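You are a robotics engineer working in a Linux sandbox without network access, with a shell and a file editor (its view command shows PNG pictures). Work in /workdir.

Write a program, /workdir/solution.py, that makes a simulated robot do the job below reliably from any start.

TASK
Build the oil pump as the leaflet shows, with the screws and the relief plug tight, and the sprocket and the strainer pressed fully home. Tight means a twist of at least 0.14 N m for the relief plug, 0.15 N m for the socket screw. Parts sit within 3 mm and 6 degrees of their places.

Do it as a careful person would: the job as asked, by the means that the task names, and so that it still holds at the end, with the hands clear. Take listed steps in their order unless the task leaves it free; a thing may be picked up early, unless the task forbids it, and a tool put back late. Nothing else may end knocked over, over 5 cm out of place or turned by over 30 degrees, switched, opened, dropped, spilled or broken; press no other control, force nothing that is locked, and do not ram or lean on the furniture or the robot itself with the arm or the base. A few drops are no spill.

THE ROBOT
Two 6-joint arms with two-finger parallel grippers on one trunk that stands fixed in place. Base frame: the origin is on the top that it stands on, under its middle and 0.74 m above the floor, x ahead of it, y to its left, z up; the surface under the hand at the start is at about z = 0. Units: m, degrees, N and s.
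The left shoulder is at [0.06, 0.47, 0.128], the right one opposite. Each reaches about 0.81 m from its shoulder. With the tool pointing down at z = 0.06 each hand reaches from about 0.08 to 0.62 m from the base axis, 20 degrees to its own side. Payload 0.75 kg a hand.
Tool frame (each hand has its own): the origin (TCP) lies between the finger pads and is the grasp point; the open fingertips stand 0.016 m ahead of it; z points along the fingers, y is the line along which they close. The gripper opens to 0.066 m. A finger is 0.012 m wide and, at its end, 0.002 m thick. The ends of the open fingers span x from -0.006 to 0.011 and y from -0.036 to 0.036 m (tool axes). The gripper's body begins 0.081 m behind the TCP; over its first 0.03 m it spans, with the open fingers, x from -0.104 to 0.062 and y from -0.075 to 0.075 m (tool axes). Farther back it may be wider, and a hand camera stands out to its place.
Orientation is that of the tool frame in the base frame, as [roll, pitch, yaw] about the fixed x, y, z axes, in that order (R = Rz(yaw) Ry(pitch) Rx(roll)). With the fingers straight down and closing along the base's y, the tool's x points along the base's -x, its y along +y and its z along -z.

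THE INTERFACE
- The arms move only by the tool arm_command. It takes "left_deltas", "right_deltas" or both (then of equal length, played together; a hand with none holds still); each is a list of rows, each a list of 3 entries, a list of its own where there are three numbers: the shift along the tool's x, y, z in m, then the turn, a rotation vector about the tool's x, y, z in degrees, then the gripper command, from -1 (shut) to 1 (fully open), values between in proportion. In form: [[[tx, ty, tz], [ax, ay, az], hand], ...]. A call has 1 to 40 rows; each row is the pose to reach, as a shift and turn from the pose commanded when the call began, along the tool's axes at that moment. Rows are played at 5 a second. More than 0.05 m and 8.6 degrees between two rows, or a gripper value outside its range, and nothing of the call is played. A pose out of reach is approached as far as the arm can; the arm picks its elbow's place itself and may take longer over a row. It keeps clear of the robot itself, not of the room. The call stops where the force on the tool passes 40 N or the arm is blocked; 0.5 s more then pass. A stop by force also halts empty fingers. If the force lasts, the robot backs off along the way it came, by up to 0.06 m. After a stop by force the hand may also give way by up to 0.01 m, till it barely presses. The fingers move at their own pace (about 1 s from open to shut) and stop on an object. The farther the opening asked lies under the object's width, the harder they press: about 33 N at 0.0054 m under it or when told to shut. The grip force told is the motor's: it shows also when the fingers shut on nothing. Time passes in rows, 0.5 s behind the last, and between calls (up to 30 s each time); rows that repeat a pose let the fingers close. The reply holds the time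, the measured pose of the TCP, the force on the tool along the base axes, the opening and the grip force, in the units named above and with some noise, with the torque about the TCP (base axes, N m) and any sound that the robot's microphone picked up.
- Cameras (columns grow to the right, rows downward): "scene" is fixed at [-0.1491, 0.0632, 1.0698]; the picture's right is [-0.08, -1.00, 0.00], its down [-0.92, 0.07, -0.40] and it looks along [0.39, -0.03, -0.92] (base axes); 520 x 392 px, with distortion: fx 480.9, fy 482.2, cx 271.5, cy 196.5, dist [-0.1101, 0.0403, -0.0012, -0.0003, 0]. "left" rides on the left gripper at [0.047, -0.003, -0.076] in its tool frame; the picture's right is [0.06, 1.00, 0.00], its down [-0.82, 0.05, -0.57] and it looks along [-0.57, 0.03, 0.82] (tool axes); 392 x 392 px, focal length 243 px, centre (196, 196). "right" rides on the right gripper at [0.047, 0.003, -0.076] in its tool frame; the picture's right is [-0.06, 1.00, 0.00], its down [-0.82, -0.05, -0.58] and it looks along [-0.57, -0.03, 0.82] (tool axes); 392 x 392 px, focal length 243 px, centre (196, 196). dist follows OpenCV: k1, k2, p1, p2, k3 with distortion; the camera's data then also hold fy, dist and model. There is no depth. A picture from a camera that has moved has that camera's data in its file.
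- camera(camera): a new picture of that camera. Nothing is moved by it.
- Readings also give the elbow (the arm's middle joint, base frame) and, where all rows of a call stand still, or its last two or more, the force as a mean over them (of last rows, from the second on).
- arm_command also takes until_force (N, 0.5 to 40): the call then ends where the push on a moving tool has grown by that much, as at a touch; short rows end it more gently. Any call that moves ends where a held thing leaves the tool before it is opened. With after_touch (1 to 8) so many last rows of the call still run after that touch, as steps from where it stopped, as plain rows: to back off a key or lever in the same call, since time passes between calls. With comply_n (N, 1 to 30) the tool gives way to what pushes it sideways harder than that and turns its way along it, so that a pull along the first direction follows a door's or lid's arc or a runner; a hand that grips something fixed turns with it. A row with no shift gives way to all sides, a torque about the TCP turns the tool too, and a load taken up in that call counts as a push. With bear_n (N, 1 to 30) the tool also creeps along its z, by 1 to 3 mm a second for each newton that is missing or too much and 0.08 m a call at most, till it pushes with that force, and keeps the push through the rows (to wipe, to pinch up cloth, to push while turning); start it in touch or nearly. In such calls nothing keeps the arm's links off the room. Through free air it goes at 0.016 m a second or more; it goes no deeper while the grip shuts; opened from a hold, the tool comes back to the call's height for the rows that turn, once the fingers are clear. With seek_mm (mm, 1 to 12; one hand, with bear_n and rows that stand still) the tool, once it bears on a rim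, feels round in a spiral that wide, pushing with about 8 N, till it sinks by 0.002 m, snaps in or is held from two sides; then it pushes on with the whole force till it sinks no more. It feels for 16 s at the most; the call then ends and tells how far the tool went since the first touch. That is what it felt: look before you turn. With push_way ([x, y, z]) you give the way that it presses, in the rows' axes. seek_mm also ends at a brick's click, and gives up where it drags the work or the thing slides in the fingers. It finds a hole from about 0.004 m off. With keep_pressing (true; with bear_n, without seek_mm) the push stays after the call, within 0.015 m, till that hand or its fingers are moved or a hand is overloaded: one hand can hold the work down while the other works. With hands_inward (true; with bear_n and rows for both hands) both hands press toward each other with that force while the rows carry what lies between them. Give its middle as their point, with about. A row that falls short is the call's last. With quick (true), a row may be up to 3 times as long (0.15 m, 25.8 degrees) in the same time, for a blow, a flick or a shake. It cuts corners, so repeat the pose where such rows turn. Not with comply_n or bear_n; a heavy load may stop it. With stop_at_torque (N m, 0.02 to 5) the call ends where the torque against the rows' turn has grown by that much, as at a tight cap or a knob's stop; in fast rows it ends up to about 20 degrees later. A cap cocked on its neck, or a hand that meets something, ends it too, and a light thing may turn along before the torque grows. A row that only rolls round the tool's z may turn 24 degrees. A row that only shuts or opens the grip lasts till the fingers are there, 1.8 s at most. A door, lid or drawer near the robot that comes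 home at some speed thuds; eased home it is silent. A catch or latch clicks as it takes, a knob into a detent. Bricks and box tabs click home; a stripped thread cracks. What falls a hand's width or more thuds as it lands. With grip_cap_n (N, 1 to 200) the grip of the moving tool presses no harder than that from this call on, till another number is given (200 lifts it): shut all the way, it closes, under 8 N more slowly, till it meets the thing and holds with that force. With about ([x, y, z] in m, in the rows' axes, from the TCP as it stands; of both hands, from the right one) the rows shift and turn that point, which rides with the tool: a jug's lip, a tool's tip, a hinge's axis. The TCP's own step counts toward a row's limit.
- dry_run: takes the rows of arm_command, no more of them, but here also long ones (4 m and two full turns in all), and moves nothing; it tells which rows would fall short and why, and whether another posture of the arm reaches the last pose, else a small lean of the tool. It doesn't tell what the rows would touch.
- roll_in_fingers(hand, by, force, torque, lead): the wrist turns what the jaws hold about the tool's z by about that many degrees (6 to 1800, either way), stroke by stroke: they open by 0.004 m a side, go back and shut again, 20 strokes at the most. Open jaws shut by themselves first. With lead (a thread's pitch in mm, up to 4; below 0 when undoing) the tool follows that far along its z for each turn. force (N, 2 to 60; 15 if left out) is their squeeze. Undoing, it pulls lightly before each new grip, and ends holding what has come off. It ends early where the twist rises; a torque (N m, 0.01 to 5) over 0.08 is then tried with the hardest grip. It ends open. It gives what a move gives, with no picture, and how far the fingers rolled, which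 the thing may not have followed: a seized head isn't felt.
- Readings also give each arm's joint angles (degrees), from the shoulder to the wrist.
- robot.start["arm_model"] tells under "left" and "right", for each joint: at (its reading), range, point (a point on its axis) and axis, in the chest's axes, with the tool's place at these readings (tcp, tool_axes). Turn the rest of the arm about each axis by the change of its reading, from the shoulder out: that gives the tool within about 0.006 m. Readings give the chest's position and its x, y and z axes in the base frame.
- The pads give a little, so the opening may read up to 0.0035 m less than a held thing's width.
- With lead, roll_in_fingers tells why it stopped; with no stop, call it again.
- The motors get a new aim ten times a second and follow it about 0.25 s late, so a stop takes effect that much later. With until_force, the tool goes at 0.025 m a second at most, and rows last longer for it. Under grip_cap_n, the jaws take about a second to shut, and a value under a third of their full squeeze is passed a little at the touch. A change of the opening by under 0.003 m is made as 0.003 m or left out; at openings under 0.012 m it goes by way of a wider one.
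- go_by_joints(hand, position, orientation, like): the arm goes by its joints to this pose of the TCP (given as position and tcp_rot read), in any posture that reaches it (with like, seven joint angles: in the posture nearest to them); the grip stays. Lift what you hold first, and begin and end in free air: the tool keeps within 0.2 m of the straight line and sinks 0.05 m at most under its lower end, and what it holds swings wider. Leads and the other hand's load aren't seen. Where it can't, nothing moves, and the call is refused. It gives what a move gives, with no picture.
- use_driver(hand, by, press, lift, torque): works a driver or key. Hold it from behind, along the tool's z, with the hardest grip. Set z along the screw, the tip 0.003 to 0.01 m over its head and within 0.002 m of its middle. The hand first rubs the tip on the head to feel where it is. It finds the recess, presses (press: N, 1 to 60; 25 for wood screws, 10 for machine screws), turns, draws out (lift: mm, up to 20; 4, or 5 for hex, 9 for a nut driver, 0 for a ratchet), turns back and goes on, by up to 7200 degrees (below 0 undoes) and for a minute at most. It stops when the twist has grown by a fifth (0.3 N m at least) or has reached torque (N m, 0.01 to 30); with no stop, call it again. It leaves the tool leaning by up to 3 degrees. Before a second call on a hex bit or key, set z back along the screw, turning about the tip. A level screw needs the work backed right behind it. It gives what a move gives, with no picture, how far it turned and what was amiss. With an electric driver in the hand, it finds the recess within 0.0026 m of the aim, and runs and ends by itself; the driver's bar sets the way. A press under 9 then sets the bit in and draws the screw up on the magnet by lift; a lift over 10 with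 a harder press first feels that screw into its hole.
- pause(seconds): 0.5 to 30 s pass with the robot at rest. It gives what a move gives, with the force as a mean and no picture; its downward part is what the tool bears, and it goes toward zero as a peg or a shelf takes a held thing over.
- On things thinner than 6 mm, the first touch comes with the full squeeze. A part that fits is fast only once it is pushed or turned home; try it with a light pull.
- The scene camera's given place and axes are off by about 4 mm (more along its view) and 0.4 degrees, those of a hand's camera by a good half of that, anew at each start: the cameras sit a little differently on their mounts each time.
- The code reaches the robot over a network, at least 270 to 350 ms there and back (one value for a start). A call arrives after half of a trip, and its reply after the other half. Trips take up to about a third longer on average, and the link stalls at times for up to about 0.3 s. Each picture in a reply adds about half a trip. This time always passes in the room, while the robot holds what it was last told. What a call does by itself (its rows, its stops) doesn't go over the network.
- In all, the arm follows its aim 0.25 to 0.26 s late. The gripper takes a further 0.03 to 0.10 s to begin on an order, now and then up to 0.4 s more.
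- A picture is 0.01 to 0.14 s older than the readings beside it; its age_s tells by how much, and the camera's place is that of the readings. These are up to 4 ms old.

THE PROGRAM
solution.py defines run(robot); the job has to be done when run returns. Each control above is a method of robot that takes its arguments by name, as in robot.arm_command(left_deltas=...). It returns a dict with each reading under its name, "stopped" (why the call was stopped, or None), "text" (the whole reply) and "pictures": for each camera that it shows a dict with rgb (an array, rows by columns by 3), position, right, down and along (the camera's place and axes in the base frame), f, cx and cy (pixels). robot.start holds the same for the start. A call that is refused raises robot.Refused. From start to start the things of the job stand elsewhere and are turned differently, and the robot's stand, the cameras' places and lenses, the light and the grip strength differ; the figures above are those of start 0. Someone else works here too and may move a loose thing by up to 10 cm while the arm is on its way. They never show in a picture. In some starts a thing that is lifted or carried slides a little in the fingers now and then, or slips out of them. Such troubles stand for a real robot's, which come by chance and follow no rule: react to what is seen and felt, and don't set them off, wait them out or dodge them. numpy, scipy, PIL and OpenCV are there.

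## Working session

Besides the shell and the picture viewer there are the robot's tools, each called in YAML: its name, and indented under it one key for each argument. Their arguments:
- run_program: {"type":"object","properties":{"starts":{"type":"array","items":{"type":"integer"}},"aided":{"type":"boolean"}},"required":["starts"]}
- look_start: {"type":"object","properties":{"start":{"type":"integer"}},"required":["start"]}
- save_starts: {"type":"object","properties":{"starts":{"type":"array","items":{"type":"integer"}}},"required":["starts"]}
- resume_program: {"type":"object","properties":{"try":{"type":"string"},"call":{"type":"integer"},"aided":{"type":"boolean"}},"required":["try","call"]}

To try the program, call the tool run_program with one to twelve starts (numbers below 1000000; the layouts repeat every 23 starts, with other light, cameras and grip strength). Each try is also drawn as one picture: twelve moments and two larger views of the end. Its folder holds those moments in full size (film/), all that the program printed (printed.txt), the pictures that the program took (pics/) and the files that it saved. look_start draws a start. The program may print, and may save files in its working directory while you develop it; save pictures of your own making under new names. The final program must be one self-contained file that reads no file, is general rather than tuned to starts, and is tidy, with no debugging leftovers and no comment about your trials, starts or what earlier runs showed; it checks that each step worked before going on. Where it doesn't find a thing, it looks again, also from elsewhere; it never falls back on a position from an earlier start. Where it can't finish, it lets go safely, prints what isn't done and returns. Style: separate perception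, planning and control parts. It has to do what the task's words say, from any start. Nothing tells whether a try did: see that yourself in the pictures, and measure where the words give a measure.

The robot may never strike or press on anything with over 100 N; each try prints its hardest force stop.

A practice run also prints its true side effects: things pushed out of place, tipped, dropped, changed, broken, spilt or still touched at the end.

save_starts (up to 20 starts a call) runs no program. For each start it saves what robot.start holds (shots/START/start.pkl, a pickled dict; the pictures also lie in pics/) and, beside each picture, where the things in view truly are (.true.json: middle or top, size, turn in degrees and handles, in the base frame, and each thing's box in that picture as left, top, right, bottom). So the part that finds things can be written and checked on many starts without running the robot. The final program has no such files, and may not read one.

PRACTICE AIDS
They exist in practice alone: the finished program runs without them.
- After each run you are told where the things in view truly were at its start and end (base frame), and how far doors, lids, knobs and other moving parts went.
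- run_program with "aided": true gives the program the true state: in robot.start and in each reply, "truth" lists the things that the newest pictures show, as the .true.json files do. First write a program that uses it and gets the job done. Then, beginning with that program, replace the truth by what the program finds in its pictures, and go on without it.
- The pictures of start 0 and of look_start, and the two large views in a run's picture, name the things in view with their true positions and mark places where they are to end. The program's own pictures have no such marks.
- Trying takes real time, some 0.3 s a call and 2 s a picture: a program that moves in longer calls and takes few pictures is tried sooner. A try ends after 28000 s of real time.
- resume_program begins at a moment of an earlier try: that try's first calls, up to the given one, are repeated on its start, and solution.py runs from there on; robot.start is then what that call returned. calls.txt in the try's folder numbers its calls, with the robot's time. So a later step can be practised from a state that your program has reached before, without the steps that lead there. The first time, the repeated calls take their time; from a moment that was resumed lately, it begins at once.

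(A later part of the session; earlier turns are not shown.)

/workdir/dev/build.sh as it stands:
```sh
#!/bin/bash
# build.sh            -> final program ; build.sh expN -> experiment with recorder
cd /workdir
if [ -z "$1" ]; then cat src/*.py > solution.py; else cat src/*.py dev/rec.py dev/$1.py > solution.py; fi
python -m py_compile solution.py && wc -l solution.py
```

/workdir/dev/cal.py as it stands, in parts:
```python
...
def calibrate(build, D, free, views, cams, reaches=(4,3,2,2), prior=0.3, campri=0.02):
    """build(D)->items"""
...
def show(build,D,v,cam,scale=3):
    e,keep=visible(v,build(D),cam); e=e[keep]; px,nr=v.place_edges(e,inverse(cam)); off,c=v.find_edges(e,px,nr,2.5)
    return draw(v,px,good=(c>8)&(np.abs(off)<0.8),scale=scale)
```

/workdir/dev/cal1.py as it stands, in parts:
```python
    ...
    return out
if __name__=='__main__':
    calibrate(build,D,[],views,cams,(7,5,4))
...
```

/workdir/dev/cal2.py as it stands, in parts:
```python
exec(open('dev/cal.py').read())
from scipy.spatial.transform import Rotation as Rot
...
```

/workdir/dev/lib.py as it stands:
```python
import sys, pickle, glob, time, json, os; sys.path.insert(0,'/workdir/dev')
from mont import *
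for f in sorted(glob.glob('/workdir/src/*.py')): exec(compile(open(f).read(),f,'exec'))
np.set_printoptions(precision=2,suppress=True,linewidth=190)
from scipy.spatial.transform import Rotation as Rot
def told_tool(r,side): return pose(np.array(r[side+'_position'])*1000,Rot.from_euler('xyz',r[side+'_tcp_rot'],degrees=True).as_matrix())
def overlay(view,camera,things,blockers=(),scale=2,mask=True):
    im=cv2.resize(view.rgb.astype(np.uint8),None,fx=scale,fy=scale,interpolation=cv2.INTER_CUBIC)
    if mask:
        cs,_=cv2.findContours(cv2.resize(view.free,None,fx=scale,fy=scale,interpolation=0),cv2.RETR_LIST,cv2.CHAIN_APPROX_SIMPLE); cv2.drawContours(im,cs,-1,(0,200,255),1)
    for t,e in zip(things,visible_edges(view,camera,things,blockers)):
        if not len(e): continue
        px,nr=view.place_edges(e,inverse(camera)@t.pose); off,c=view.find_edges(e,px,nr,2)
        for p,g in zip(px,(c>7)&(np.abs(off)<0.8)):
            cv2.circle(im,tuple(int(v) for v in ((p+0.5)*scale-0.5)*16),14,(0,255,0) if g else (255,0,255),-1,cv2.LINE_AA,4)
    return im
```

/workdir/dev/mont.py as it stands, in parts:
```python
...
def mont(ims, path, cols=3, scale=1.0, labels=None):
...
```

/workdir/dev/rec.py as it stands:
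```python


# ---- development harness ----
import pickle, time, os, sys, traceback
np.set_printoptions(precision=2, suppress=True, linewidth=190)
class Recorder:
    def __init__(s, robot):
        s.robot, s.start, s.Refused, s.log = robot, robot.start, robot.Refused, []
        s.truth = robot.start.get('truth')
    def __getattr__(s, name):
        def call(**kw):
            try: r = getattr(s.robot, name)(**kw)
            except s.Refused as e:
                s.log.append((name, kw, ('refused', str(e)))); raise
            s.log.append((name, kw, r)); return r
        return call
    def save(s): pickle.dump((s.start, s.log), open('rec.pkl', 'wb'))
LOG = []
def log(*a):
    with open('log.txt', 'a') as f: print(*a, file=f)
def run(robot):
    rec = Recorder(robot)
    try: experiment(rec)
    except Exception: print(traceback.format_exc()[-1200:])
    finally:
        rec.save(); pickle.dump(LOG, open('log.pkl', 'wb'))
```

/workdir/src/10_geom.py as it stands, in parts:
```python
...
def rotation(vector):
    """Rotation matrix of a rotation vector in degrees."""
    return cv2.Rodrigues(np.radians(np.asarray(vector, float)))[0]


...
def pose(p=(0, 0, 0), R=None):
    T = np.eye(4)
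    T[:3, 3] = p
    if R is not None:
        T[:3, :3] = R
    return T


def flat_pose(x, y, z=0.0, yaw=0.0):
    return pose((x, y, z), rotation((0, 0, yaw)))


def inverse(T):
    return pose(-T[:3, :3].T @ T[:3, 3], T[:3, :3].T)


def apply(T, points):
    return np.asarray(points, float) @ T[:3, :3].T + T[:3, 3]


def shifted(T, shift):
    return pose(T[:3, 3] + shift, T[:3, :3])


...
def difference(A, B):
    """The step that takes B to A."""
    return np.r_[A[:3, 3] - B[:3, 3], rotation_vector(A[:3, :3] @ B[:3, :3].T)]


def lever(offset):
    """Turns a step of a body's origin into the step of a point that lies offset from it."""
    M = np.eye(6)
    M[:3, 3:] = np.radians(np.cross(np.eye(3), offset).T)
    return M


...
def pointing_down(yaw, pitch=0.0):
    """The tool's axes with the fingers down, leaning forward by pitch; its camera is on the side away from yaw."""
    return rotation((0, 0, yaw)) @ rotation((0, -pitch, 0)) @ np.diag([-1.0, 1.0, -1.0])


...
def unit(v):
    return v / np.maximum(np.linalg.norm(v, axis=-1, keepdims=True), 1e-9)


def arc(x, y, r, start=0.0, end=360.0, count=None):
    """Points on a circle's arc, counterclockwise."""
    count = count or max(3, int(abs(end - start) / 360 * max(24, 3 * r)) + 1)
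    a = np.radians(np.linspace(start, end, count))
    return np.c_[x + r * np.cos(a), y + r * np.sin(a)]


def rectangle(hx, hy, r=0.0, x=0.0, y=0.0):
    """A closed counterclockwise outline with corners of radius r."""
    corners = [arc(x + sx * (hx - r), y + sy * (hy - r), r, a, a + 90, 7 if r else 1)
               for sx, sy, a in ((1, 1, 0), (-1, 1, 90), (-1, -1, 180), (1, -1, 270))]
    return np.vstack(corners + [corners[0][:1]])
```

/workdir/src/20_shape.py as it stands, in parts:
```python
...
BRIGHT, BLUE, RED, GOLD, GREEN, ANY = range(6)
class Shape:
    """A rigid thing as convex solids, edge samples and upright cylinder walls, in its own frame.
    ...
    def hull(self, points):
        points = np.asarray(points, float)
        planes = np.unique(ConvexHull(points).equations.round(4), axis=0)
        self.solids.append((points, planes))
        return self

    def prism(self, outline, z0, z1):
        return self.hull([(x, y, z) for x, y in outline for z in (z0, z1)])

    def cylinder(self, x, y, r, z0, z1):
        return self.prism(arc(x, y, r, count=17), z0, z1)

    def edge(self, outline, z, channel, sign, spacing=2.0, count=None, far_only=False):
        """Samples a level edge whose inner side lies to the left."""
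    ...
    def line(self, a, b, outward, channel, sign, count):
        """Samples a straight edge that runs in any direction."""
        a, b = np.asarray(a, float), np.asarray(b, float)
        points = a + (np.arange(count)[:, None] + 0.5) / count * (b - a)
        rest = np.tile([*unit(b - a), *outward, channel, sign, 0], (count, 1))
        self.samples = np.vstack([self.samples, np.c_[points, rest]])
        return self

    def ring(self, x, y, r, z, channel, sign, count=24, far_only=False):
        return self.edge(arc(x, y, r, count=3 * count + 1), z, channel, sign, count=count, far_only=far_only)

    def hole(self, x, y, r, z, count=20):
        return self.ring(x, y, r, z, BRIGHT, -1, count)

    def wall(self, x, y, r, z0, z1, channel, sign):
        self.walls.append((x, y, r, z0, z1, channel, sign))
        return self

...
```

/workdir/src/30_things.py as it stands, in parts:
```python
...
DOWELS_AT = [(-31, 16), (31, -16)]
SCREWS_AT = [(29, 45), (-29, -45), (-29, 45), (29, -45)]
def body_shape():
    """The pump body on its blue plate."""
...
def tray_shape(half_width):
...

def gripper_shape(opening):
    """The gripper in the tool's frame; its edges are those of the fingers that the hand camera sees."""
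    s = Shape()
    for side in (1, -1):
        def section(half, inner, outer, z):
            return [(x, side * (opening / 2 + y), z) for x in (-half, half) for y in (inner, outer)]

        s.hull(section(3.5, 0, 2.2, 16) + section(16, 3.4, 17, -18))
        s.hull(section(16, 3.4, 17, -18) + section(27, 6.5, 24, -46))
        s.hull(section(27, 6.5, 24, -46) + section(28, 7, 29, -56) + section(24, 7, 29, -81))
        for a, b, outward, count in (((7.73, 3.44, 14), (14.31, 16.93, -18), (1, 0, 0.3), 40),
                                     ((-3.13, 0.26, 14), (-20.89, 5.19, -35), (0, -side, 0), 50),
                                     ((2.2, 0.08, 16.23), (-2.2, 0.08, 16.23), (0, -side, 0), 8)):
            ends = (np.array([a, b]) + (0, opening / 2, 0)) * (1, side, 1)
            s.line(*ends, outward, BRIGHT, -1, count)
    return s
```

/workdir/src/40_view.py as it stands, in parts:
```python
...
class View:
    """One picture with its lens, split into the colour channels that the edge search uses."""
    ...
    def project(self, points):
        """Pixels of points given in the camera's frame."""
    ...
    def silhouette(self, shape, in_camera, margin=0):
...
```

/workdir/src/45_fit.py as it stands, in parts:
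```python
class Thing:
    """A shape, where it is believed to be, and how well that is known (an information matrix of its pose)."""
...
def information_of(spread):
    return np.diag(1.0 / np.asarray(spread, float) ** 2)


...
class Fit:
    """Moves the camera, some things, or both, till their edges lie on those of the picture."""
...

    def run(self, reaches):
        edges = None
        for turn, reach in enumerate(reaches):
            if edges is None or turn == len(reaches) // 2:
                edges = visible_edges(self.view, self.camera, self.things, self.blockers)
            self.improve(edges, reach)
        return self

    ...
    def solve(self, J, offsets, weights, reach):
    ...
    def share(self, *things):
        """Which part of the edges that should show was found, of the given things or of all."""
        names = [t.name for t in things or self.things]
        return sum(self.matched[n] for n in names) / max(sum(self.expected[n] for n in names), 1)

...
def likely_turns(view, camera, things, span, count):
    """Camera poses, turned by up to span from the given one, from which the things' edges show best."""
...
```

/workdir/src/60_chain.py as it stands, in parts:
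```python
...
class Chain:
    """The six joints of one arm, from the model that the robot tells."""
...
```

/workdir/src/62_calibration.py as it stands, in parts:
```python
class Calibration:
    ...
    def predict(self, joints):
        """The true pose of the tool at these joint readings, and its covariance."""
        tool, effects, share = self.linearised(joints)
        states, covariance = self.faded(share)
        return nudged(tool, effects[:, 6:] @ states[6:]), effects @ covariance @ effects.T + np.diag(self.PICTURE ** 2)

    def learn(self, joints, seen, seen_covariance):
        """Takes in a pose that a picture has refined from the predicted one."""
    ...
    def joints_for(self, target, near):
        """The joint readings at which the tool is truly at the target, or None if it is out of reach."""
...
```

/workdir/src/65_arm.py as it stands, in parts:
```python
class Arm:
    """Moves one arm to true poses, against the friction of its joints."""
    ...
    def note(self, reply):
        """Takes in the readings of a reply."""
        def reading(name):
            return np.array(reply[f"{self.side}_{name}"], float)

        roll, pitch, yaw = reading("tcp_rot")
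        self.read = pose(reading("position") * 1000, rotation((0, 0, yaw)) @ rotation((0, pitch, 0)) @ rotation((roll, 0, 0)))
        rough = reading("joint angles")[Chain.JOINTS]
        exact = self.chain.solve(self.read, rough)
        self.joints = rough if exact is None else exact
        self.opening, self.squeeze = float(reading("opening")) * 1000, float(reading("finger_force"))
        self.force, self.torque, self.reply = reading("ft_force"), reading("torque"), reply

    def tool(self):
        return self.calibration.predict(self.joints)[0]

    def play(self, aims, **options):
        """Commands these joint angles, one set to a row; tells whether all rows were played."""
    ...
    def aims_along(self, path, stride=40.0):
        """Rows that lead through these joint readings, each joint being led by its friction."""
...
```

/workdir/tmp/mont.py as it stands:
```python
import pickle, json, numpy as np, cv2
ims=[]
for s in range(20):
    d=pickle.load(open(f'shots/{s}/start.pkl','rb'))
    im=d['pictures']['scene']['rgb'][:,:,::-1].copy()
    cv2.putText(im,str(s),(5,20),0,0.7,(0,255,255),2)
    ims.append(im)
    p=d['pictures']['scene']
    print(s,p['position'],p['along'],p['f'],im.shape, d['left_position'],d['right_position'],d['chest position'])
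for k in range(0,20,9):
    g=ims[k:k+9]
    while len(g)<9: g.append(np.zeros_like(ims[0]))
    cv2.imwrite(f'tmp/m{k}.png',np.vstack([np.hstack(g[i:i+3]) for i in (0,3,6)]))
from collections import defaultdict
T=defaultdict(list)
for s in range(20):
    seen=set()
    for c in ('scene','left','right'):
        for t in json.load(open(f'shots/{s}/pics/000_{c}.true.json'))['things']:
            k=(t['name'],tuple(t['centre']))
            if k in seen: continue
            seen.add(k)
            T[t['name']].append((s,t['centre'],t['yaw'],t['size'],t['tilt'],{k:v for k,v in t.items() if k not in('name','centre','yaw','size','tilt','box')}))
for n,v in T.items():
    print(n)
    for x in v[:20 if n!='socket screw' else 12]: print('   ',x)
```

View /workdir/tmp/a.png

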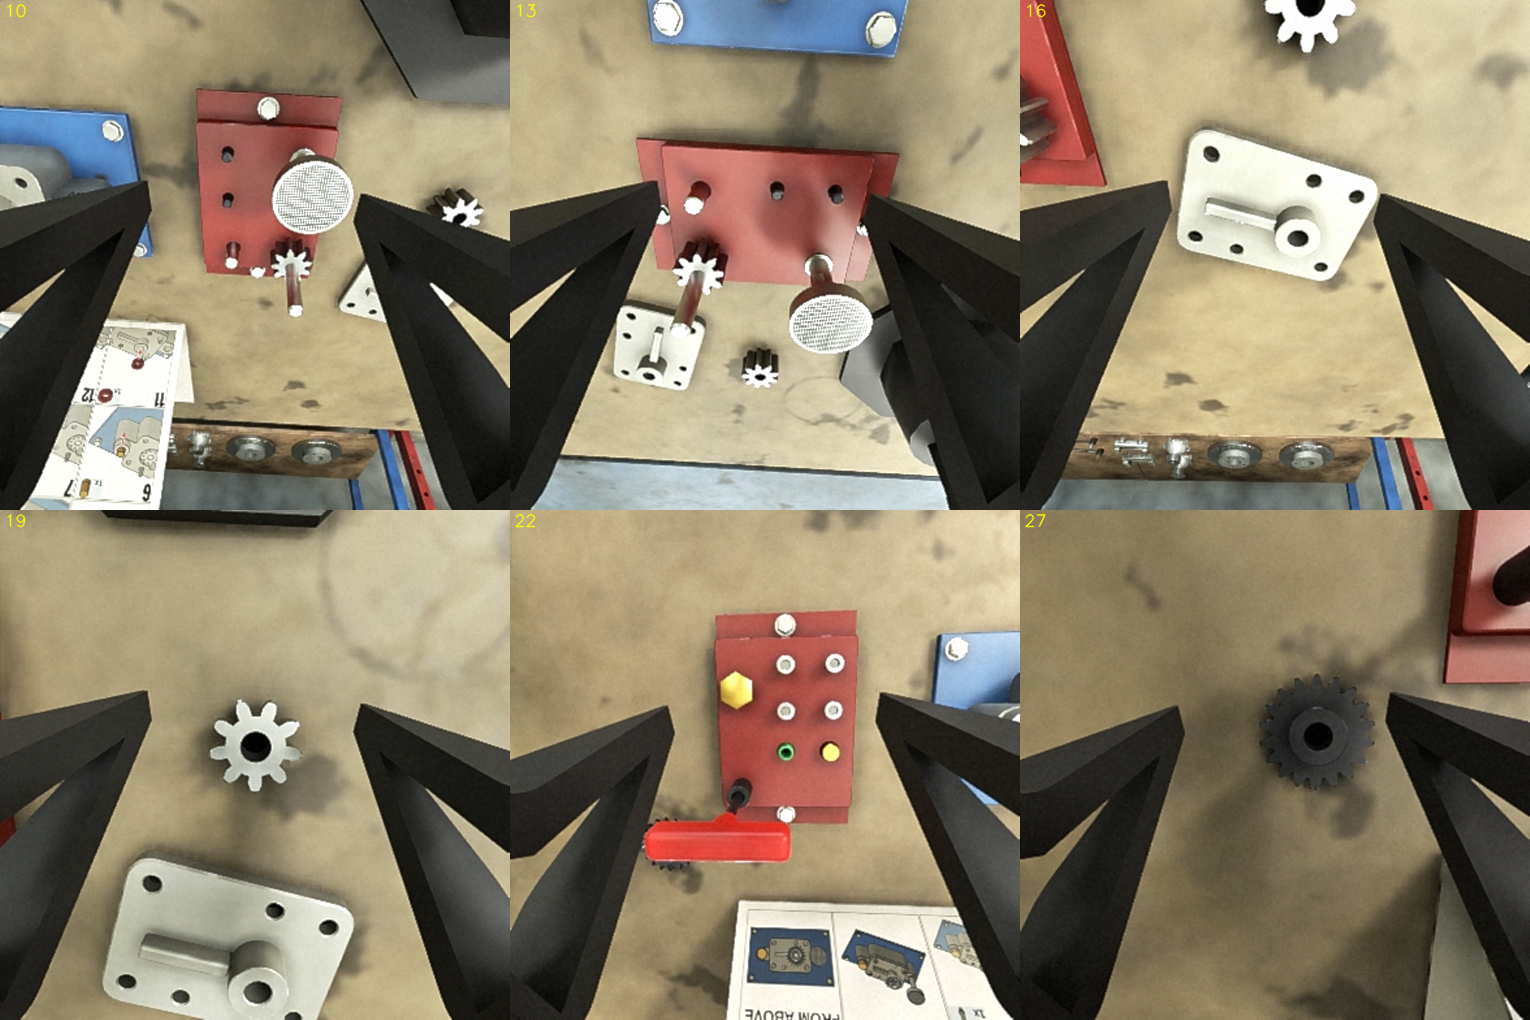

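```bash
cd /workdir; python - <<'EOF'
s=open('src/30_things.py').read()
i=s.index('def gripper_shape')
s=s[:i]+'''def fingers_shape(opening):
    """The fingers in the tool's frame."""
    s = Shape()
    for side in (1, -1):
        def section(half, inner, outer, z):
            return [(x, side * (opening / 2 + y), z) for x in (-half, half) for y in (inner, outer)]

        s.hull(section(3.5, 0, 2.2, 16) + section(7.8, 0.2, 3.6, 14) + section(15, 3.4, 17, -18))
        s.hull(section(15, 3.4, 17, -18) + section(27, 6.5, 24, -46))
        s.hull(section(27, 6.5, 24, -46) + section(28, 7, 29, -56) + section(24, 7, 29, -81))
    return s


def finger_edges(opening):
    """The edges of the fingers that the hand's camera sees."""
    s = Shape()
    for side in (1, -1):
        for a, b, outward, count in (((7.73, 3.44, 14), (14.31, 16.93, -18), (1, 0, 0.3), 40),
                                     ((-3.13, 0.26, 14), (-20.89, 5.19, -35), (0, -side, 0), 50),
                                     ((2.2, 0.08, 16.23), (-2.2, 0.08, 16.23), (0, -side, 0), 8)):
            s.line(*(np.array([a, b]) + (0, opening / 2, 0)) * (1, side, 1), outward, BRIGHT, -1, count)
    return s


'''
open('src/30_things.py','w').write(s)
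s=open('src/45_fit.py').read()
s=s.replace('''    def run(self, reaches):
        edges = None
''','''    def run(self, reaches, camera=None):
        """Searches within each reach in turn, from the believed camera pose or from the given one."""
        edges, self.camera = None, self.camera if camera is None else camera
''')
open('src/45_fit.py','w').write(s)
s=open('src/65_arm.py').read()
s=s.replace('''        self.read = pose(reading("position") * 1000, rotation((0, 0, yaw)) @ rotation((0, pitch, 0)) @ rotation((roll, 0, 0)))
        rough = reading("joint angles")[Chain.JOINTS]
        exact = self.chain.solve(self.read, rough)
        self.joints = rough if exact is None else exact
''','''        axes = rotation((0, 0, yaw)) @ rotation((0, pitch, 0)) @ rotation((roll, 0, 0))
        self.joints = reading("joint angles")[Chain.JOINTS]
        self.note_pose(pose(reading("position") * 1000, axes))
''').replace('''    def tool(self):''','''    def note_pose(self, read):
        joints = self.chain.solve(read, self.joints)
        self.read, self.joints = read, self.joints if joints is None else joints

    def tool(self):''')
open('src/65_arm.py','w').write(s)
EOF
cat > src/67_eye.py <<'EOF'
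class Eye:
    """The camera of one hand: finds its own place on the hand, the hand's place in the room, and things."""

    def __init__(self, robot, arm):
        self.robot, self.arm = robot, arm
        self.told_mount = inverse(arm.read) @ View(robot.start["pictures"][arm.side]).told_pose
        self.mount, self.mount_information = self.told_mount, information_of([2] * 3 + [0.25] * 3)

    def shoot(self):
        """A new picture, with the fingers masked."""
        view = View(self.robot.camera(camera=self.arm.side)["pictures"][self.arm.side])
        self.arm.note_pose(view.told_pose @ inverse(self.told_mount))
        view.free = 1 - view.silhouette(fingers_shape(self.arm.opening), inverse(self.mount), 3)
        return view

    def camera(self):
        """The camera's believed pose and the covariance of that."""
        tool, covariance = self.arm.calibration.predict(self.arm.joints)
        to_camera = lever(tool[:3, :3] @ self.mount[:3, 3])
        return tool @ self.mount, to_camera @ covariance @ to_camera.T

    def learn_mount(self):
        """Finds the camera's place from the outline of the empty fingers; tells whether that showed well."""
        view = self.shoot()
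        view.free[:] = 1
        fingers = Thing("fingers", finger_edges(self.arm.opening))
        fit = Fit(view, self.mount, [fingers], self.mount_information).run((16, 10, 6, 4, 3, 2, 2))
        if fit.share() > 0.6:
            self.mount, self.mount_information = fit.camera, np.linalg.inv(fit.covariance[:6, :6])
        return fit.share() > 0.6

    def fix(self, view, things, moving=(), blockers=()):
        """Refines the camera's pose on things whose place is known; gives the fit, or None if they don't show."""
        camera, covariance = self.camera()
        spread = np.sqrt(np.diag(covariance))
        doubt = spread[3:].max() + spread[:3].max() / 3
        starts = [camera] + (likely_turns(view, camera, things, min(3 * doubt, 8), 3) if doubt > 1 else [])
        reaches = (9, 6, 4, 3, 2, 2) if doubt > 0.4 else (5, 3, 2, 2)
        fits = [Fit(view, camera, things, np.linalg.inv(covariance), moving, blockers).run(reaches, c) for c in starts]
        fit = max(fits, key=Fit.count)
        if fit.share() < 0.45 or fit.count() < 30:
            return None
        tool = fit.camera @ inverse(self.mount)
        to_tool = lever(tool[:3, 3] - fit.camera[:3, 3])
        self.arm.calibration.learn(self.arm.joints, tool, to_tool @ fit.covariance[-7:-1, -7:-1] @ to_tool.T)
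        return fit


EOF
cat > dev/exp7.py <<'EOF'
def experiment(robot):
    tr={t['name']:t for t in robot.start['truth']}
    sh=np.array(tr['hex key']['centre'])*1000-[307,-178,70]; sh[2]=0
    body=Thing('body',body_shape(),flat_pose(255+sh[0],95+sh[1])); lt=Thing('lt',tray_shape(55),flat_pose(255+sh[0],320+sh[1])); rt=Thing('rt',tray_shape(56),flat_pose(255+sh[0],-140+sh[1]))
    things=[body,lt,rt]
    L,R=Arm(robot,'left'),Arm(robot,'right'); eyes={a:Eye(robot,a) for a in (L,R)}
    def go(a,T):
        q=a.calibration.joints_for(T,a.joints)
        if q is None: log('unreachable',T[:3,3]); return False
        a.play(a.aims_along([q])); return True
    def grip(a,w): a.asked_opening=w; a.play([a.aim]*5)
    def look(a,tag):
        e=eyes[a]; v=e.shoot(); c0=e.camera()[0]; f=e.fix(v,things)
        log(a.side,tag,None if f is None else (round(f.share(),2),f.count(),difference(f.camera@inverse(e.mount),c0@inverse(e.mount))))
        LOG.append((tag,a.side,robot.log[-1][2],e.camera()[0],e.mount,a.opening,f is not None))
    def over(a,p,yaw,pitch,dist):
        Rt=pointing_down(yaw,pitch); C=pose((0,0,0),Rt)@eyes[a].mount
        d=unit(C[:3,:3]@[0,-0.15,1]); return pose(np.array(p)-d*dist-C[:3,3],Rt)
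    go(R,pose((200,-350,270),pointing_down(0))); go(L,pose((200,300,270),pointing_down(0)))
    B=body.pose[:3,3]
    for a,y in ((L,300),(R,-300)):
        go(a,pose((150,y,200),pointing_down(0,-20)))
        for w in (66,25): grip(a,w); log('mount',eyes[a].learn_mount(),eyes[a].mount[:3,3])
        grip(a,66); go(a,pose((200,y,230),pointing_down(0)))
        s=1 if a is L else -1
        for yaw,pitch,d in ((-60*s,0,270),(-90*s,10,200),(-20*s,0,200)):
            go(a,over(a,B+(0,0,40),yaw,pitch,d)); look(a,'body')
        T=(lt if a is L else rt).pose[:3,3]
        go(a,pose(B+(-20,60*s,210),pointing_down(-20*s)))
        for yaw,pitch,d,off in (((0,0,240,(0,0,20)),(-60,0,215,(0,0,20)),(-90,10,190,(0,-10,20)),(-30,15,200,(0,0,20))) if a is L else ((0,15,200,(0,0,20)),(0,20,150,(-20,0,20)),(30,10,150,(-30,0,20)),(-20,20,165,(0,10,20)))):
            go(a,over(a,T+off,yaw,pitch,d)); look(a,'tray')
        go(a,shifted(a.tool(),(-20,0,200-a.tool()[2,3])))
        for n in (('pump cover','idler gear') if a is L else ('chain sprocket','shaft seal')):
            for r in robot.log[::-1]:
                for t in r[2].get('truth',[]): tr.setdefault(t['name'],t)
            if n not in tr: continue
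            p=np.array(tr[n]['centre'])*1000; base=a.chain.points[0]; yaw0=np.degrees(np.arctan2(p[1]-base[1],p[0]-base[0]))
            for dy,pitch,d in ((0,0,220),(40,-10,200),(-40,10,200)):
                T=over(a,p,yaw0+dy,pitch,d); T[2,3]=max(T[2,3],150 if a is R else 125)
                if go(a,shifted(T,(0,0,0))): look(a,n)
            go(a,shifted(a.tool(),(0,0,50)))
        go(a,pose((200,350*s,250),pointing_down(0)))
    LOG.append(sh)
EOF
sed -i 's/gripper_shape/fingers_shape/' dev/an1.py; dev/build.sh exp7
```

```text
842 solution.py
```

run_program:
  starts: [10,1]
  aided: true

```text
start 10: the program ran to its end; ended at 113 s after 77 calls; force stops 0; side effects: none; picture: runs/010_start10/film.png
truly, at the start (base frame, m): idler pin middle [0.3, 0.295, 0.023], turned -90.0 degrees; drive gear middle [0.3, 0.349, 0.05], turned -90.0 degrees; idler gear middle [0.25, 0.49, 0.012], turned -119.0 degrees; relief piston middle [0.275, -0.104, 0.015], turned -90.0 degrees; relief spring middle [0.275, -0.14, 0.015], turned -90.0 degrees; pump cover middle [0.359, 0.479, 0.014], turned -105.0 degrees; shaft seal middle [0.049, -0.214, 0.005], turned -100.0 degrees; relief plug middle [0.225, -0.178, 0.019], turned -90.0 degrees; chain sprocket middle [0.368, -0.254, 0.009], turned -99.0 degrees; oil strainer middle [0.21, 0.35, 0.044], turned -90.0 degrees; socket screw middle [0.207, -0.14, 0.018], turned -90.0 degrees; socket screw middle [0.207, -0.104, 0.018], turned -90.0 degrees; socket screw middle [0.241, -0.14, 0.018], turned -90.0 degrees; socket screw middle [0.241, -0.104, 0.018], turned -90.0 degrees; hex key middle [0.307, -0.178, 0.07], turned -90.0 degrees; leaflet middle [0.526, 0.022, 0.133], turned -91.0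 degrees
truly, at the end (base frame, m): idler pin middle [0.3, 0.295, 0.023], turned -90.0 degrees; drive gear middle [0.3, 0.349, 0.05], turned -90.0 degrees; idler gear middle [0.25, 0.49, 0.012], turned -119.0 degrees; relief piston middle [0.275, -0.104, 0.015], turned -90.0 degrees; relief spring middle [0.275, -0.14, 0.015], turned -90.0 degrees; pump cover middle [0.359, 0.479, 0.014], turned -105.0 degrees; shaft seal middle [0.049, -0.214, 0.005], turned -100.0 degrees; relief plug middle [0.225, -0.178, 0.019], turned -90.0 degrees; chain sprocket middle [0.368, -0.254, 0.009], turned -99.0 degrees; oil strainer middle [0.21, 0.35, 0.044], turned -90.0 degrees; socket screw middle [0.207, -0.14, 0.018], turned -90.0 degrees; socket screw middle [0.207, -0.104, 0.018], turned -90.0 degrees; socket screw middle [0.241, -0.14, 0.018], turned -90.0 degrees; socket screw middle [0.241, -0.104, 0.018], turned -90.0 degrees; hex key middle [0.307, -0.178, 0.07], turned -90.0 degrees

start 1: the program ran to its end; ended at 115 s after 77 calls; force stops 0; side effects: none; picture: runs/010_start1/film.png
truly, at the start (base frame, m): idler pin middle [0.3, 0.295, 0.023], turned -90.0 degrees; drive gear middle [0.3, 0.349, 0.05], turned -90.0 degrees; idler gear middle [0.238, 0.421, 0.012], turned -77.0 degrees; relief piston middle [0.275, -0.104, 0.015], turned -90.0 degrees; relief spring middle [0.275, -0.14, 0.015], turned -90.0 degrees; pump cover middle [0.349, 0.493, 0.014], turned -82.0 degrees; shaft seal middle [0.087, -0.115, 0.005], turned -97.0 degrees; relief plug middle [0.225, -0.178, 0.019], turned -90.0 degrees; chain sprocket middle [0.249, -0.295, 0.009], turned -56.0 degrees; oil strainer middle [0.21, 0.35, 0.044], turned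 -90.0 degrees; socket screw middle [0.207, -0.14, 0.018], turned -90.0 degrees; socket screw middle [0.207, -0.104, 0.018], turned -90.0 degrees; socket screw middle [0.241, -0.14, 0.018], turned -90.0 degrees; socket screw middle [0.241, -0.104, 0.018], turned -90.0 degrees; hex key middle [0.307, -0.178, 0.07], turned -90.0 degrees; leaflet middle [0.491, 0.159, 0.133], turned -75.0 degrees
truly, at the end (base frame, m): idler pin middle [0.3, 0.295, 0.023], turned -90.0 degrees; drive gear middle [0.3, 0.349, 0.05], turned -90.0 degrees; idler gear middle [0.238, 0.421, 0.012], turned -77.0 degrees; relief piston middle [0.275, -0.104, 0.015], turned -90.0 degrees; relief spring middle [0.275, -0.14, 0.015], turned -90.0 degrees; pump cover middle [0.349, 0.493, 0.014], turned -82.0 degrees; shaft seal middle [0.087, -0.115, 0.005], turned -97.0 degrees; relief plug middle [0.225, -0.178, 0.019], turned -90.0 degrees; chain sprocket middle [0.249, -0.295, 0.009], turned -56.0 degrees; oil strainer middle [0.21, 0.35, 0.044], turned -90.0 degrees; socket screw middle [0.207, -0.14, 0.018], turned -90.0 degrees; socket screw middle [0.207, -0.104, 0.018], turned -90.0 degrees; socket screw middle [0.241, -0.14, 0.018], turned -90.0 degrees; socket screw middle [0.241, -0.104, 0.018], turned -90.0 degrees; hex key middle [0.307, -0.178, 0.07], turned -90.0 degrees; leaflet middle [0.491, 0.159, 0.133], turned -75.0 degrees
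```

```bash
cd /workdir; cat runs/010_start10/log.txt; cut -c1-60 runs/010_start1/log.txt
```

```text
mount True [ 46.25  -2.93 -75.59]
mount True [ 46.18  -2.83 -75.57]
left body (0.95, 942, array([-1.6 , -6.21,  2.03, -1.5 , -1.55, -0.72]))
left body (0.92, 825, array([-0.29,  0.44, -0.01,  0.2 ,  0.01, -0.21]))
left body (0.94, 592, array([ 0.25, -0.87, -0.02, -0.14,  0.23, -0.16]))
left tray (0.84, 291, array([-1.7 , -0.26, -0.16,  0.1 , -0.06, -0.05]))
left tray (0.92, 844, array([0.07, 1.3 , 0.41, 0.04, 0.13, 0.02]))
left tray (0.84, 944, array([-0.27,  0.11, -0.27,  0.04,  0.01,  0.05]))
left tray (0.82, 227, array([-1.05, -0.7 ,  0.2 , -0.02, -0.13, -0.01]))
left pump cover (0.93, 70, array([ 0.28,  0.02,  0.44, -0.08, -0.05,  0.04]))
left pump cover (1.0, 41, array([-0.27, -0.35,  0.03, -0.02,  0.05, -0.  ]))
left pump cover None
left idler gear (0.98, 50, array([ 0.11,  0.4 , -0.08,  0.11, -0.06, -0.09]))
left idler gear (1.0, 55, array([-0.08, -0.28, -0.03, -0.03,  0.02,  0.06]))
left idler gear (0.81, 89, array([-0.16,  0.37, -0.21,  0.03, -0.02, -0.05]))
mount True [ 47.46   0.06 -75.86]
mount True [ 47.38   0.05 -75.77]
right body (0.91, 919, array([ 2.86, -1.04,  0.61, -1.14, -2.9 ,  0.67]))
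right body (0.82, 735, array([ 0.43,  0.83, -0.48, -0.38,  0.11,  0.32]))
unreachable [213.82  85.9  143.15]
right body (0.84, 752, array([ 0.  ,  0.04, -0.01, -0.02,  0.01,  0.01]))
right tray (0.94, 257, array([-2.16,  2.76,  0.53, -0.07, -0.23,  0.46]))
right tray (0.91, 174, array([ 0.1 , -0.09,  0.12, -0.  ,  0.09,  0.11]))
right tray (0.89, 213, array([ 0.16, -0.82,  0.25,  0.12, -0.13, -0.07]))
right tray (0.94, 270, array([ 0.09,  0.74, -0.17,  0.04, -0.12, -0.05]))
right chain sprocket (0.99, 69, array([ 0.01,  0.19,  0.02,  0.03,  0.02, -0.02]))
right chain sprocket (0.88, 334, array([ 0.22,  0.41,  0.61,  0.03, -0.07,  0.09]))
right chain sprocket None
right shaft seal (0.86, 449, array([ 1.02, -2.8 , -0.34,  0.03,  0.2 , -0.02]))
right shaft seal (0.98, 96, array([ 0.57, -0.13,  0.14,  0.04, -0.1 ,  0.05]))
right shaft seal (0.83, 836, array([-2.16, -0.82,  0.41,  0.05,  0.09, -0.23]))
mount True [ 46.93  -0.29 -76.5 ]
mount True [ 46.88  -0.21 -76.43]
left body (0.97, 1069, array([ 4.84,  6.69, -0.71,  2.35,  0
left body (0.92, 815, array([ 0.59, -1.16,  0.19,  0.18,  0.
left body (0.95, 607, array([-0.3 ,  0.22,  0.5 , -0.13,  0.
left tray (0.85, 289, array([-1.68, -0.44, -0.64,  0.  , -0.
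left tray (0.93, 936, array([ 0.98,  0.85,  0.32, -0.04,  0.
left tray (0.87, 971, array([-0.5 , -0.24,  0.01,  0.03, -0.
left tray (0.83, 236, array([-0.95,  0.11, -0.28, -0.04, -0.
left pump cover (0.97, 66, array([ 0.27, -0.29,  0.23, -0.07
left pump cover (1.0, 31, array([ 0.13, -0.05, -0.02, -0.01,
left pump cover None
left idler gear (0.89, 163, array([ 0.02,  0.29,  0.16, -0.0
left idler gear (0.97, 121, array([ 0.4 ,  0.03, -0.01, -0.1
left idler gear (0.8, 572, array([ 0.1 ,  0.31, -0.05,  0.16
mount True [ 49.67   1.21 -80.75]
mount True [ 49.58   1.18 -80.69]
right body (0.91, 946, array([ 5.66, -1.9 , -3.48, -3.18, -3
right body (0.84, 759, array([ 0.24,  1.1 ,  0.14, -0.35,  0
unreachable [216.54  86.15 138.45]
right body (0.85, 761, array([-0.02,  0.03,  0.08, -0.02,  0
right tray (0.95, 263, array([ 0.13, -1.16, -1.45, -0.27, -0
right tray (0.92, 179, array([0.04, 0.02, 0.24, 0.02, 0.09, 
right tray (0.87, 196, array([ 0.34,  0.03,  0.25,  0.19, -0
right tray (0.95, 237, array([ 0.51, -0.18, -0.11, -0.01, -0
right chain sprocket (0.84, 152, array([ 0.49, -0.32, -0.37,
right chain sprocket (0.86, 404, array([ 0.18, -0.12, -0.26,
right chain sprocket (0.92, 65, array([-0.16, -0.08,  0.1 , 
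right shaft seal (0.89, 652, array([-0.5 , -0.63,  0.59, -0.
right shaft seal (0.87, 123, array([ 0.52,  0.29, -0.18,  0.
right shaft seal (0.81, 776, array([-1.05,  0.69, -0.36, -0.
```

```bash
cd /workdir; cat > tmp/t.py <<'EOF'
exec(open('dev/lib.py').read())
L=pickle.load(open('runs/010_start10/log.pkl','rb'))[:-1]
def crop(i,p,half,size=380):
    tag,side,r,cam,M,op,ok=L[i]; v=View(r['pictures'][side]); q=apply(inverse(cam),p); c=v.project(q); h=half*243/q[2]; k=size/2/h
    return cv2.warpAffine(v.rgb.astype(np.uint8),np.array([[k,0,size/2-k*c[0]],[0,k,size/2-k*c[1]]]),(size,size),flags=cv2.INTER_CUBIC)
print([(i,x[0]) for i,x in enumerate(L)])
ims=[crop(5,(210,350,40),55),crop(5,(300,335,40),55),crop(9,(359,479,10),75),crop(10,(250,490,15),30),crop(18,(228,-150,20),45),crop(19,(260,-125,20),45),crop(21,(368,-254,10),35),crop(24,(49,-214,5),25)]
mont(ims,'tmp/a.png',4)
EOF
python tmp/t.py
```

```text
[(0, 'body'), (1, 'body'), (2, 'body'), (3, 'tray'), (4, 'tray'), (5, 'tray'), (6, 'tray'), (7, 'pump cover'), (8, 'pump cover'), (9, 'pump cover'), (10, 'idler gear'), (11, 'idler gear'), (12, 'idler gear'), (13, 'body'), (14, 'body'), (15, 'body'), (16, 'tray'), (17, 'tray'), (18, 'tray'), (19, 'tray'), (20, 'chain sprocket'), (21, 'chain sprocket'), (22, 'chain sprocket'), (23, 'shaft seal'), (24, 'shaft seal'), (25, 'shaft seal')]
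```

View /workdir/tmp/a.png

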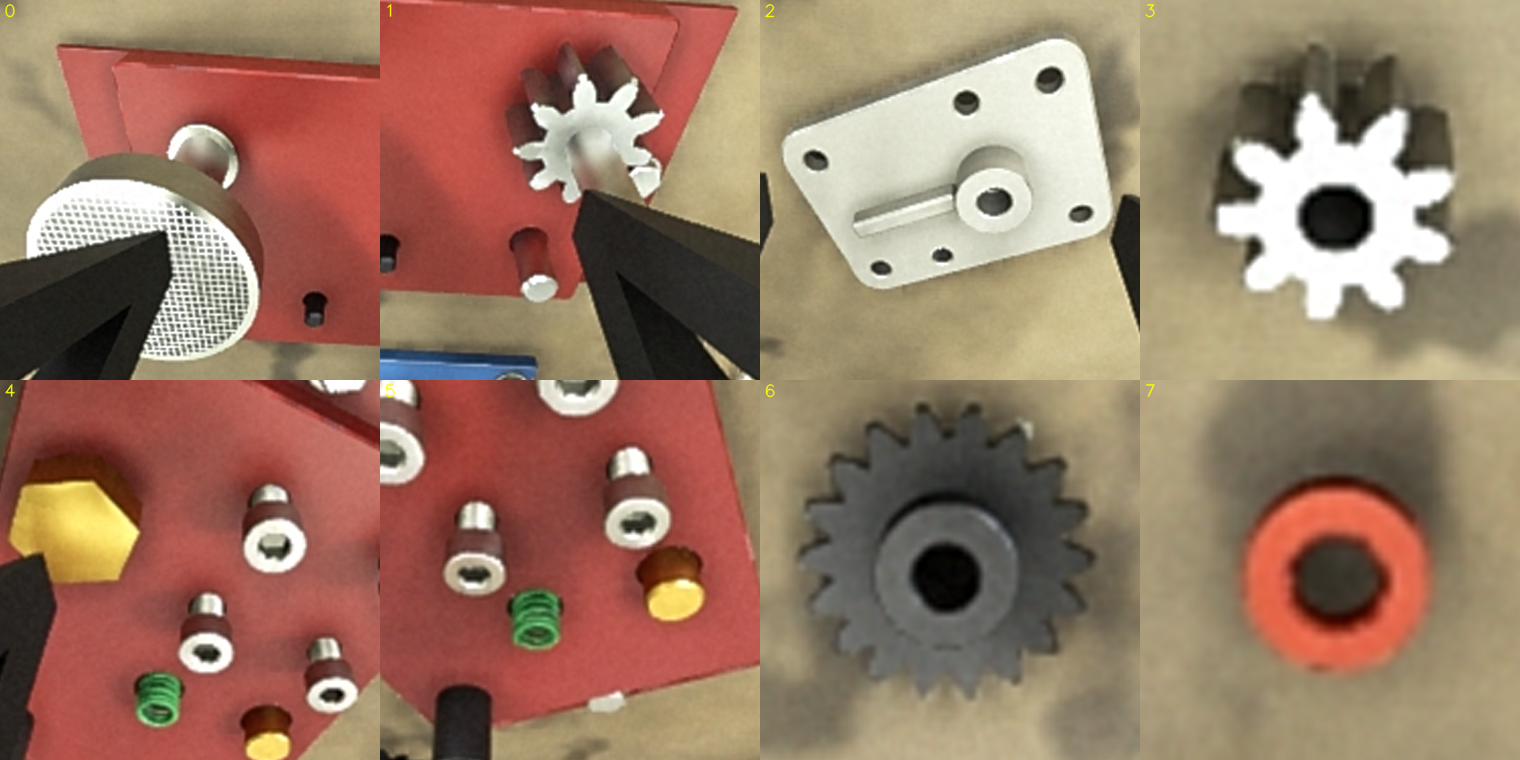

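```bash
cd /workdir; cat > dev/cal3.py <<'EOF'
exec(open('dev/cal.py').read()); exec(open('dev/lib.py').read())
def teeth(n,profile):
    half=np.array(profile,float); one=np.vstack([half*(1,-1),half[::-1]])
    o=np.vstack([apply(flat_pose(0,0,0,360*k/n),np.c_[one,np.zeros(len(one))])[:,:2] for k in range(n)]); return np.vstack([o,o[:1]])
def gear(s,d,z0,z1):
    return s.cylinder(0,0,17,z0,z1).edge(teeth(9,[(d.g0,d.gw0),(15.5,d.gw1),(d.g2,d.gw2)]),z1,BRIGHT,1,count=135)
def parts(d):
    P={}
    P['pin']=Shape().cylinder(0,0,6,0,d.pinh).ring(0,0,d.pinr,d.pinh,BRIGHT,1).wall(0,0,d.pinw,13,35,ANY,0)
    P['dowel']=Shape().cylinder(0,0,4,0,d.dowh).ring(0,0,d.dowr,d.dowh,RED,-1,far_only=True).wall(0,0,d.doww,13,22,RED,-1)
    P['drive']=gear(Shape(),d,11,d.dgz).cylinder(0,0,6,0,d.dgh).ring(0,0,d.pinr,d.dgh,BRIGHT,1).wall(0,0,d.pinw,40,90,ANY,0)
    P['idler']=gear(Shape(),d,0,d.igz).hole(0,0,d.igb,d.igz)
    P['strainer']=Shape().cylinder(0,0,25,68,d.sth).ring(0,0,d.str,d.sth,BRIGHT,1,48).ring(0,0,d.str2,d.sth2,ANY,0,48).cylinder(0,0,7,0,68).wall(0,0,d.stw,22,64,ANY,0).ring(0,0,d.stc,d.stcz,BRIGHT,1)
    P['screw']=Shape().cylinder(0,0,6.5,20,d.sch).cylinder(0,0,4,0,20).ring(0,0,d.scr,d.sch,BRIGHT,1).hole(0,0,d.scs,d.sch,12).wall(0,0,d.scw,12,19,RED,-1)
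    P['piston']=Shape().cylinder(0,0,7,0,d.pih).ring(0,0,d.pir,d.pih,GREEN,1)
    P['spring']=Shape().cylinder(0,0,6,0,d.sph).ring(0,0,d.spr,d.sph,GREEN,1,far_only=True).wall(0,0,d.spw,12,20,GREEN,1)
    hexa=arc(0,0,d.plr,count=7)
    P['plug']=Shape().prism(hexa,10,d.plh).edge(hexa,d.plh,BRIGHT,1,count=36).edge(hexa,d.plz,ANY,0,count=36)
    c=Shape().prism(rectangle(42,58,12),0,d.cz).edge(rectangle(d.cx,d.cy,d.cr),d.cz,BRIGHT,1,count=150)
    for x,y in SCREWS_AT: c.hole(x,y,d.csr,d.cz,16)
    for x,y in DOWELS_AT: c.hole(x,y,d.cdr,d.cz,16)
    c.cylinder(0,d.cby,d.cbr,d.cz,d.cbz).hole(0,d.cby,d.cbh,d.cbz,20).ring(0,d.cby,d.cbr,d.cbz,BRIGHT,1,30).ring(0,d.cby,d.cbr,d.cz,BRIGHT,-1,30)
    rib=np.array([(-d.rw,0),(-d.rw,d.ry),(d.rw,d.ry),(d.rw,0)])
    P['cover']=c.prism(rib,d.cz,d.rz).edge(rib,d.rz,BRIGHT,1,count=40).edge(rib,d.cz,BRIGHT,-1,count=40)
    t=teeth(20,[(d.k0,d.kw0),(d.k1,d.kw1)])
    P['sprocket']=Shape().cylinder(0,0,23,0,d.kz).cylinder(0,0,d.kh,0,d.khz).edge(t,d.kz,BRIGHT,-1,count=160).hole(0,0,d.kb,d.khz).ring(0,0,d.kh,d.khz,BRIGHT,1)
    P['seal']=Shape().cylinder(0,0,12,0,d.sez).ring(0,0,d.ser,d.sez,RED,1,30).ring(0,0,d.seb,d.sez,RED,-1)
    return P
D0=dict(g0=12,gw0=2.6,gw1=2.6,g2=19,gw2=1,pinh=37,pinr=5.3,pinw=6,dowh=24,dowr=3.5,doww=4,dgz=35,dgh=92,igz=24,igb=6.4,sth=80,str=24.5,sth2=68,str2=25,stw=7,stc=11,stcz=14,sch=28,scr=6.2,scs=3.3,scw=4,
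 pih=22,pir=6.4,sph=21,spr=6,spw=6,plr=13.8,plh=20,plz=10,cz=9,cx=42,cy=58,cr=12,csr=4.5,cdr=4.5,cby=16.1,cbr=13,cbz=27,cbh=6.5,rw=4,ry=-38,rz=18,k0=23,kw0=2.6,k1=27,kw1=.8,kz=6,kh=12,khz=18,kb=6.2,sez=9,ser=12,seb=6.4)
LT=[('pin',45,-25),('drive',45,29.6),('strainer',-45,30),('dowel',-48,-30),('dowel',-8,-30)]
RT=[('piston',20,36),('spring',20,0),('screw',-48,36),('screw',-48,0),('screw',-14,36),('screw',-14,0),('plug',-30,-38)]
LOOSE={10:dict(idler=(250,490,-119),cover=(359,479,-15),sprocket=(368,-254,-99),seal=(49,-214,0)),1:dict(idler=(238,421,-77),cover=(349,493,8),sprocket=(249,-295,-56),seal=(87,-115,0))}
fixed=[(body_shape(),flat_pose(255,95)),(tray_shape(55),flat_pose(255,320)),(tray_shape(56),flat_pose(255,-140))]
if __name__=='__main__':
  ims=[]
  for s in (10,1):
    L=pickle.load(open(f'runs/010_start{s}/log.pkl','rb'))[:-1]
    def views(idx):
        vs=[]
        for i in idx:
            tag,side,r,cam,M,op,ok=L[i]; v=View(r['pictures'][side]); v.free=1-v.silhouette(fingers_shape(op),inverse(M),3); vs.append(v)
        return vs,[L[i][3] for i in idx]
    for seats,y0,idx,loose,free in ((LT,320,[3,4,5,6,10,11,12,7,8,9],('idler','cover'),'g0 gw0 gw1 g2 gw2 pinh pinr pinw dowh dowr doww dgz dgh igz igb sth str sth2 str2 stw stc stcz cz cx cy cr csr cdr cby cbr cbz cbh rw ry rz'),(RT,-140,[16,17,18,19,20,21,22,23,24,25],('sprocket','seal'),'sch scr scs scw pih pir sph spr spw plr plh plz k0 kw0 k1 kw1 kz kh khz kb sez ser seb')):
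        D=dict(D0); free=free.split(); posf=[]
        for k,(n,x,y) in enumerate(seats): D[f'{n}{k}x'],D[f'{n}{k}y'],D[f'{n}{k}a']=x,y,-90; posf+=[f'{n}{k}x',f'{n}{k}y']+([f'{n}{k}a'] if n in('drive','plug') else [])
        for n in loose:
            for c,v in zip('xya',LOOSE[s][n]): D[n+c]=v; posf.append(n+c)
        def build(D):
            P=parts(type('D',(),D))
            return fixed+[(P[n],flat_pose(255+D[f'{n}{k}x'],y0+D[f'{n}{k}y'],9 if n=='plug' else 4,D[f'{n}{k}a'])) for k,(n,x,y) in enumerate(seats)]+[(P[n],flat_pose(D[n+'x'],D[n+'y'],0,D[n+'a'])) for n in loose]
        vs,cams=views(idx)
        calibrate(build,D,free+posf,vs,cams,reaches=(4,3,2,2),campri=1)
        if s==10:
            for j in ((2,4,9) if y0>0 else (2,5,8)): ims.append(show(build,D,vs[j],cams[j],3)[100:700,290:890])
  mont(ims,'tmp/a.png',3,0.85)
EOF
OMP_NUM_THREADS=1 timeout 550 python dev/cal3.py | sed 's/([0-9.]*)//g' | grep -v med
```

```text
g0 11.97; gw0 2.90; gw1 2.77; g2 18.21; gw2 1.57; pinh 35.90; pinr 5.96; pinw 5.84; dowh 22.90; dowr 3.54; doww 3.85; dgz 37.05; dgh 90.17; igz 23.63; igb 5.83; sth 80.01; str 25.25; sth2 67.72; str2 25.01; stw 7.87; stc 10.98; stcz 15.51; cz 9.11; cx 42.01; cy 57.59; cr 11.77; csr 4.39; cdr 4.20; cby 16.03; cbr 13.63; cbz 26.55; cbh 6.11; rw 3.10; ry -41.21; rz 18.14; pin0x 45.33; pin0y -24.90; drive1x 45.34; drive1y 30.10; drive1a -89.98; strainer2x -44.99; strainer2y 30.02; dowel3x -48.13; dowel3y -30.06; dowel4x -7.89; dowel4y -29.93; idlerx 250.05; idlery 490.75; idlera -119.06; coverx 359.37; covery 479.89; covera -14.68
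sch 27.56; scr 6.54; scs 3.11; scw 4.61; pih 21.40; pir 7.12; sph 20.54; spr 5.89; spw 6.15; plr 13.76; plh 18.91; plz 8.22; k0 26.40; kw0 1.28; k1 27.70; kw1 0.58; kz 5.23; kh 12.92; khz 18.03; kb 6.03; sez 5.15; ser 12.45; seb 5.81; piston0x 19.71; piston0y 36.01; spring1x 19.77; spring1y -0.06; screw2x -48.40; screw2y 36.15; screw3x -48.40; screw3y 0.11; screw4x -14.22; screw4y 36.12; screw5x -14.22; screw5y 0.06; plug6x -29.98; plug6y -38.10; plug6a -91.03; sprocketx 368.46; sprockety -254.79; sprocketa -99.33; sealx 47.33; sealy -212.96; seala -0.00
g0 11.90; gw0 2.78; gw1 2.67; g2 18.11; gw2 1.43; pinh 35.67; pinr 5.91; pinw 5.93; dowh 22.78; dowr 3.65; doww 3.88; dgz 37.07; dgh 90.19; igz 23.40; igb 6.02; sth 80.09; str 25.13; sth2 67.88; str2 25.02; stw 7.93; stc 10.95; stcz 15.70; cz 9.29; cx 41.77; cy 57.60; cr 11.94; csr 4.57; cdr 4.44; cby 15.97; cbr 13.63; cbz 26.71; cbh 6.35; rw 3.07; ry -41.08; rz 18.51; pin0x 45.49; pin0y -25.27; drive1x 45.40; drive1y 30.07; drive1a -89.95; strainer2x -44.94; strainer2y 30.09; dowel3x -48.01; dowel3y -30.16; dowel4x -7.88; dowel4y -30.06; idlerx 238.04; idlery 421.81; idlera -76.67; coverx 348.64; covery 493.73; covera 7.51
sch 27.37; scr 6.55; scs 3.15; scw 4.64; pih 21.24; pir 7.19; sph 20.37; spr 5.88; spw 6.16; plr 13.80; plh 18.85; plz 9.19; k0 25.66; kw0 1.87; k1 27.15; kw1 0.67; kz 6.10; kh 12.70; khz 17.19; kb 6.05; sez 6.32; ser 12.40; seb 5.83; piston0x 19.87; piston0y 35.95; spring1x 20.14; spring1y 0.02; screw2x -48.26; screw2y 36.26; screw3x -48.27; screw3y 0.11; screw4x -14.07; screw4y 36.16; screw5x -14.06; screw5y 0.03; plug6x -30.00; plug6y -38.16; plug6a -89.64; sprocketx 249.30; sprockety -295.39; sprocketa -54.64; sealx 85.71; sealy -114.30; seala -0.00
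```

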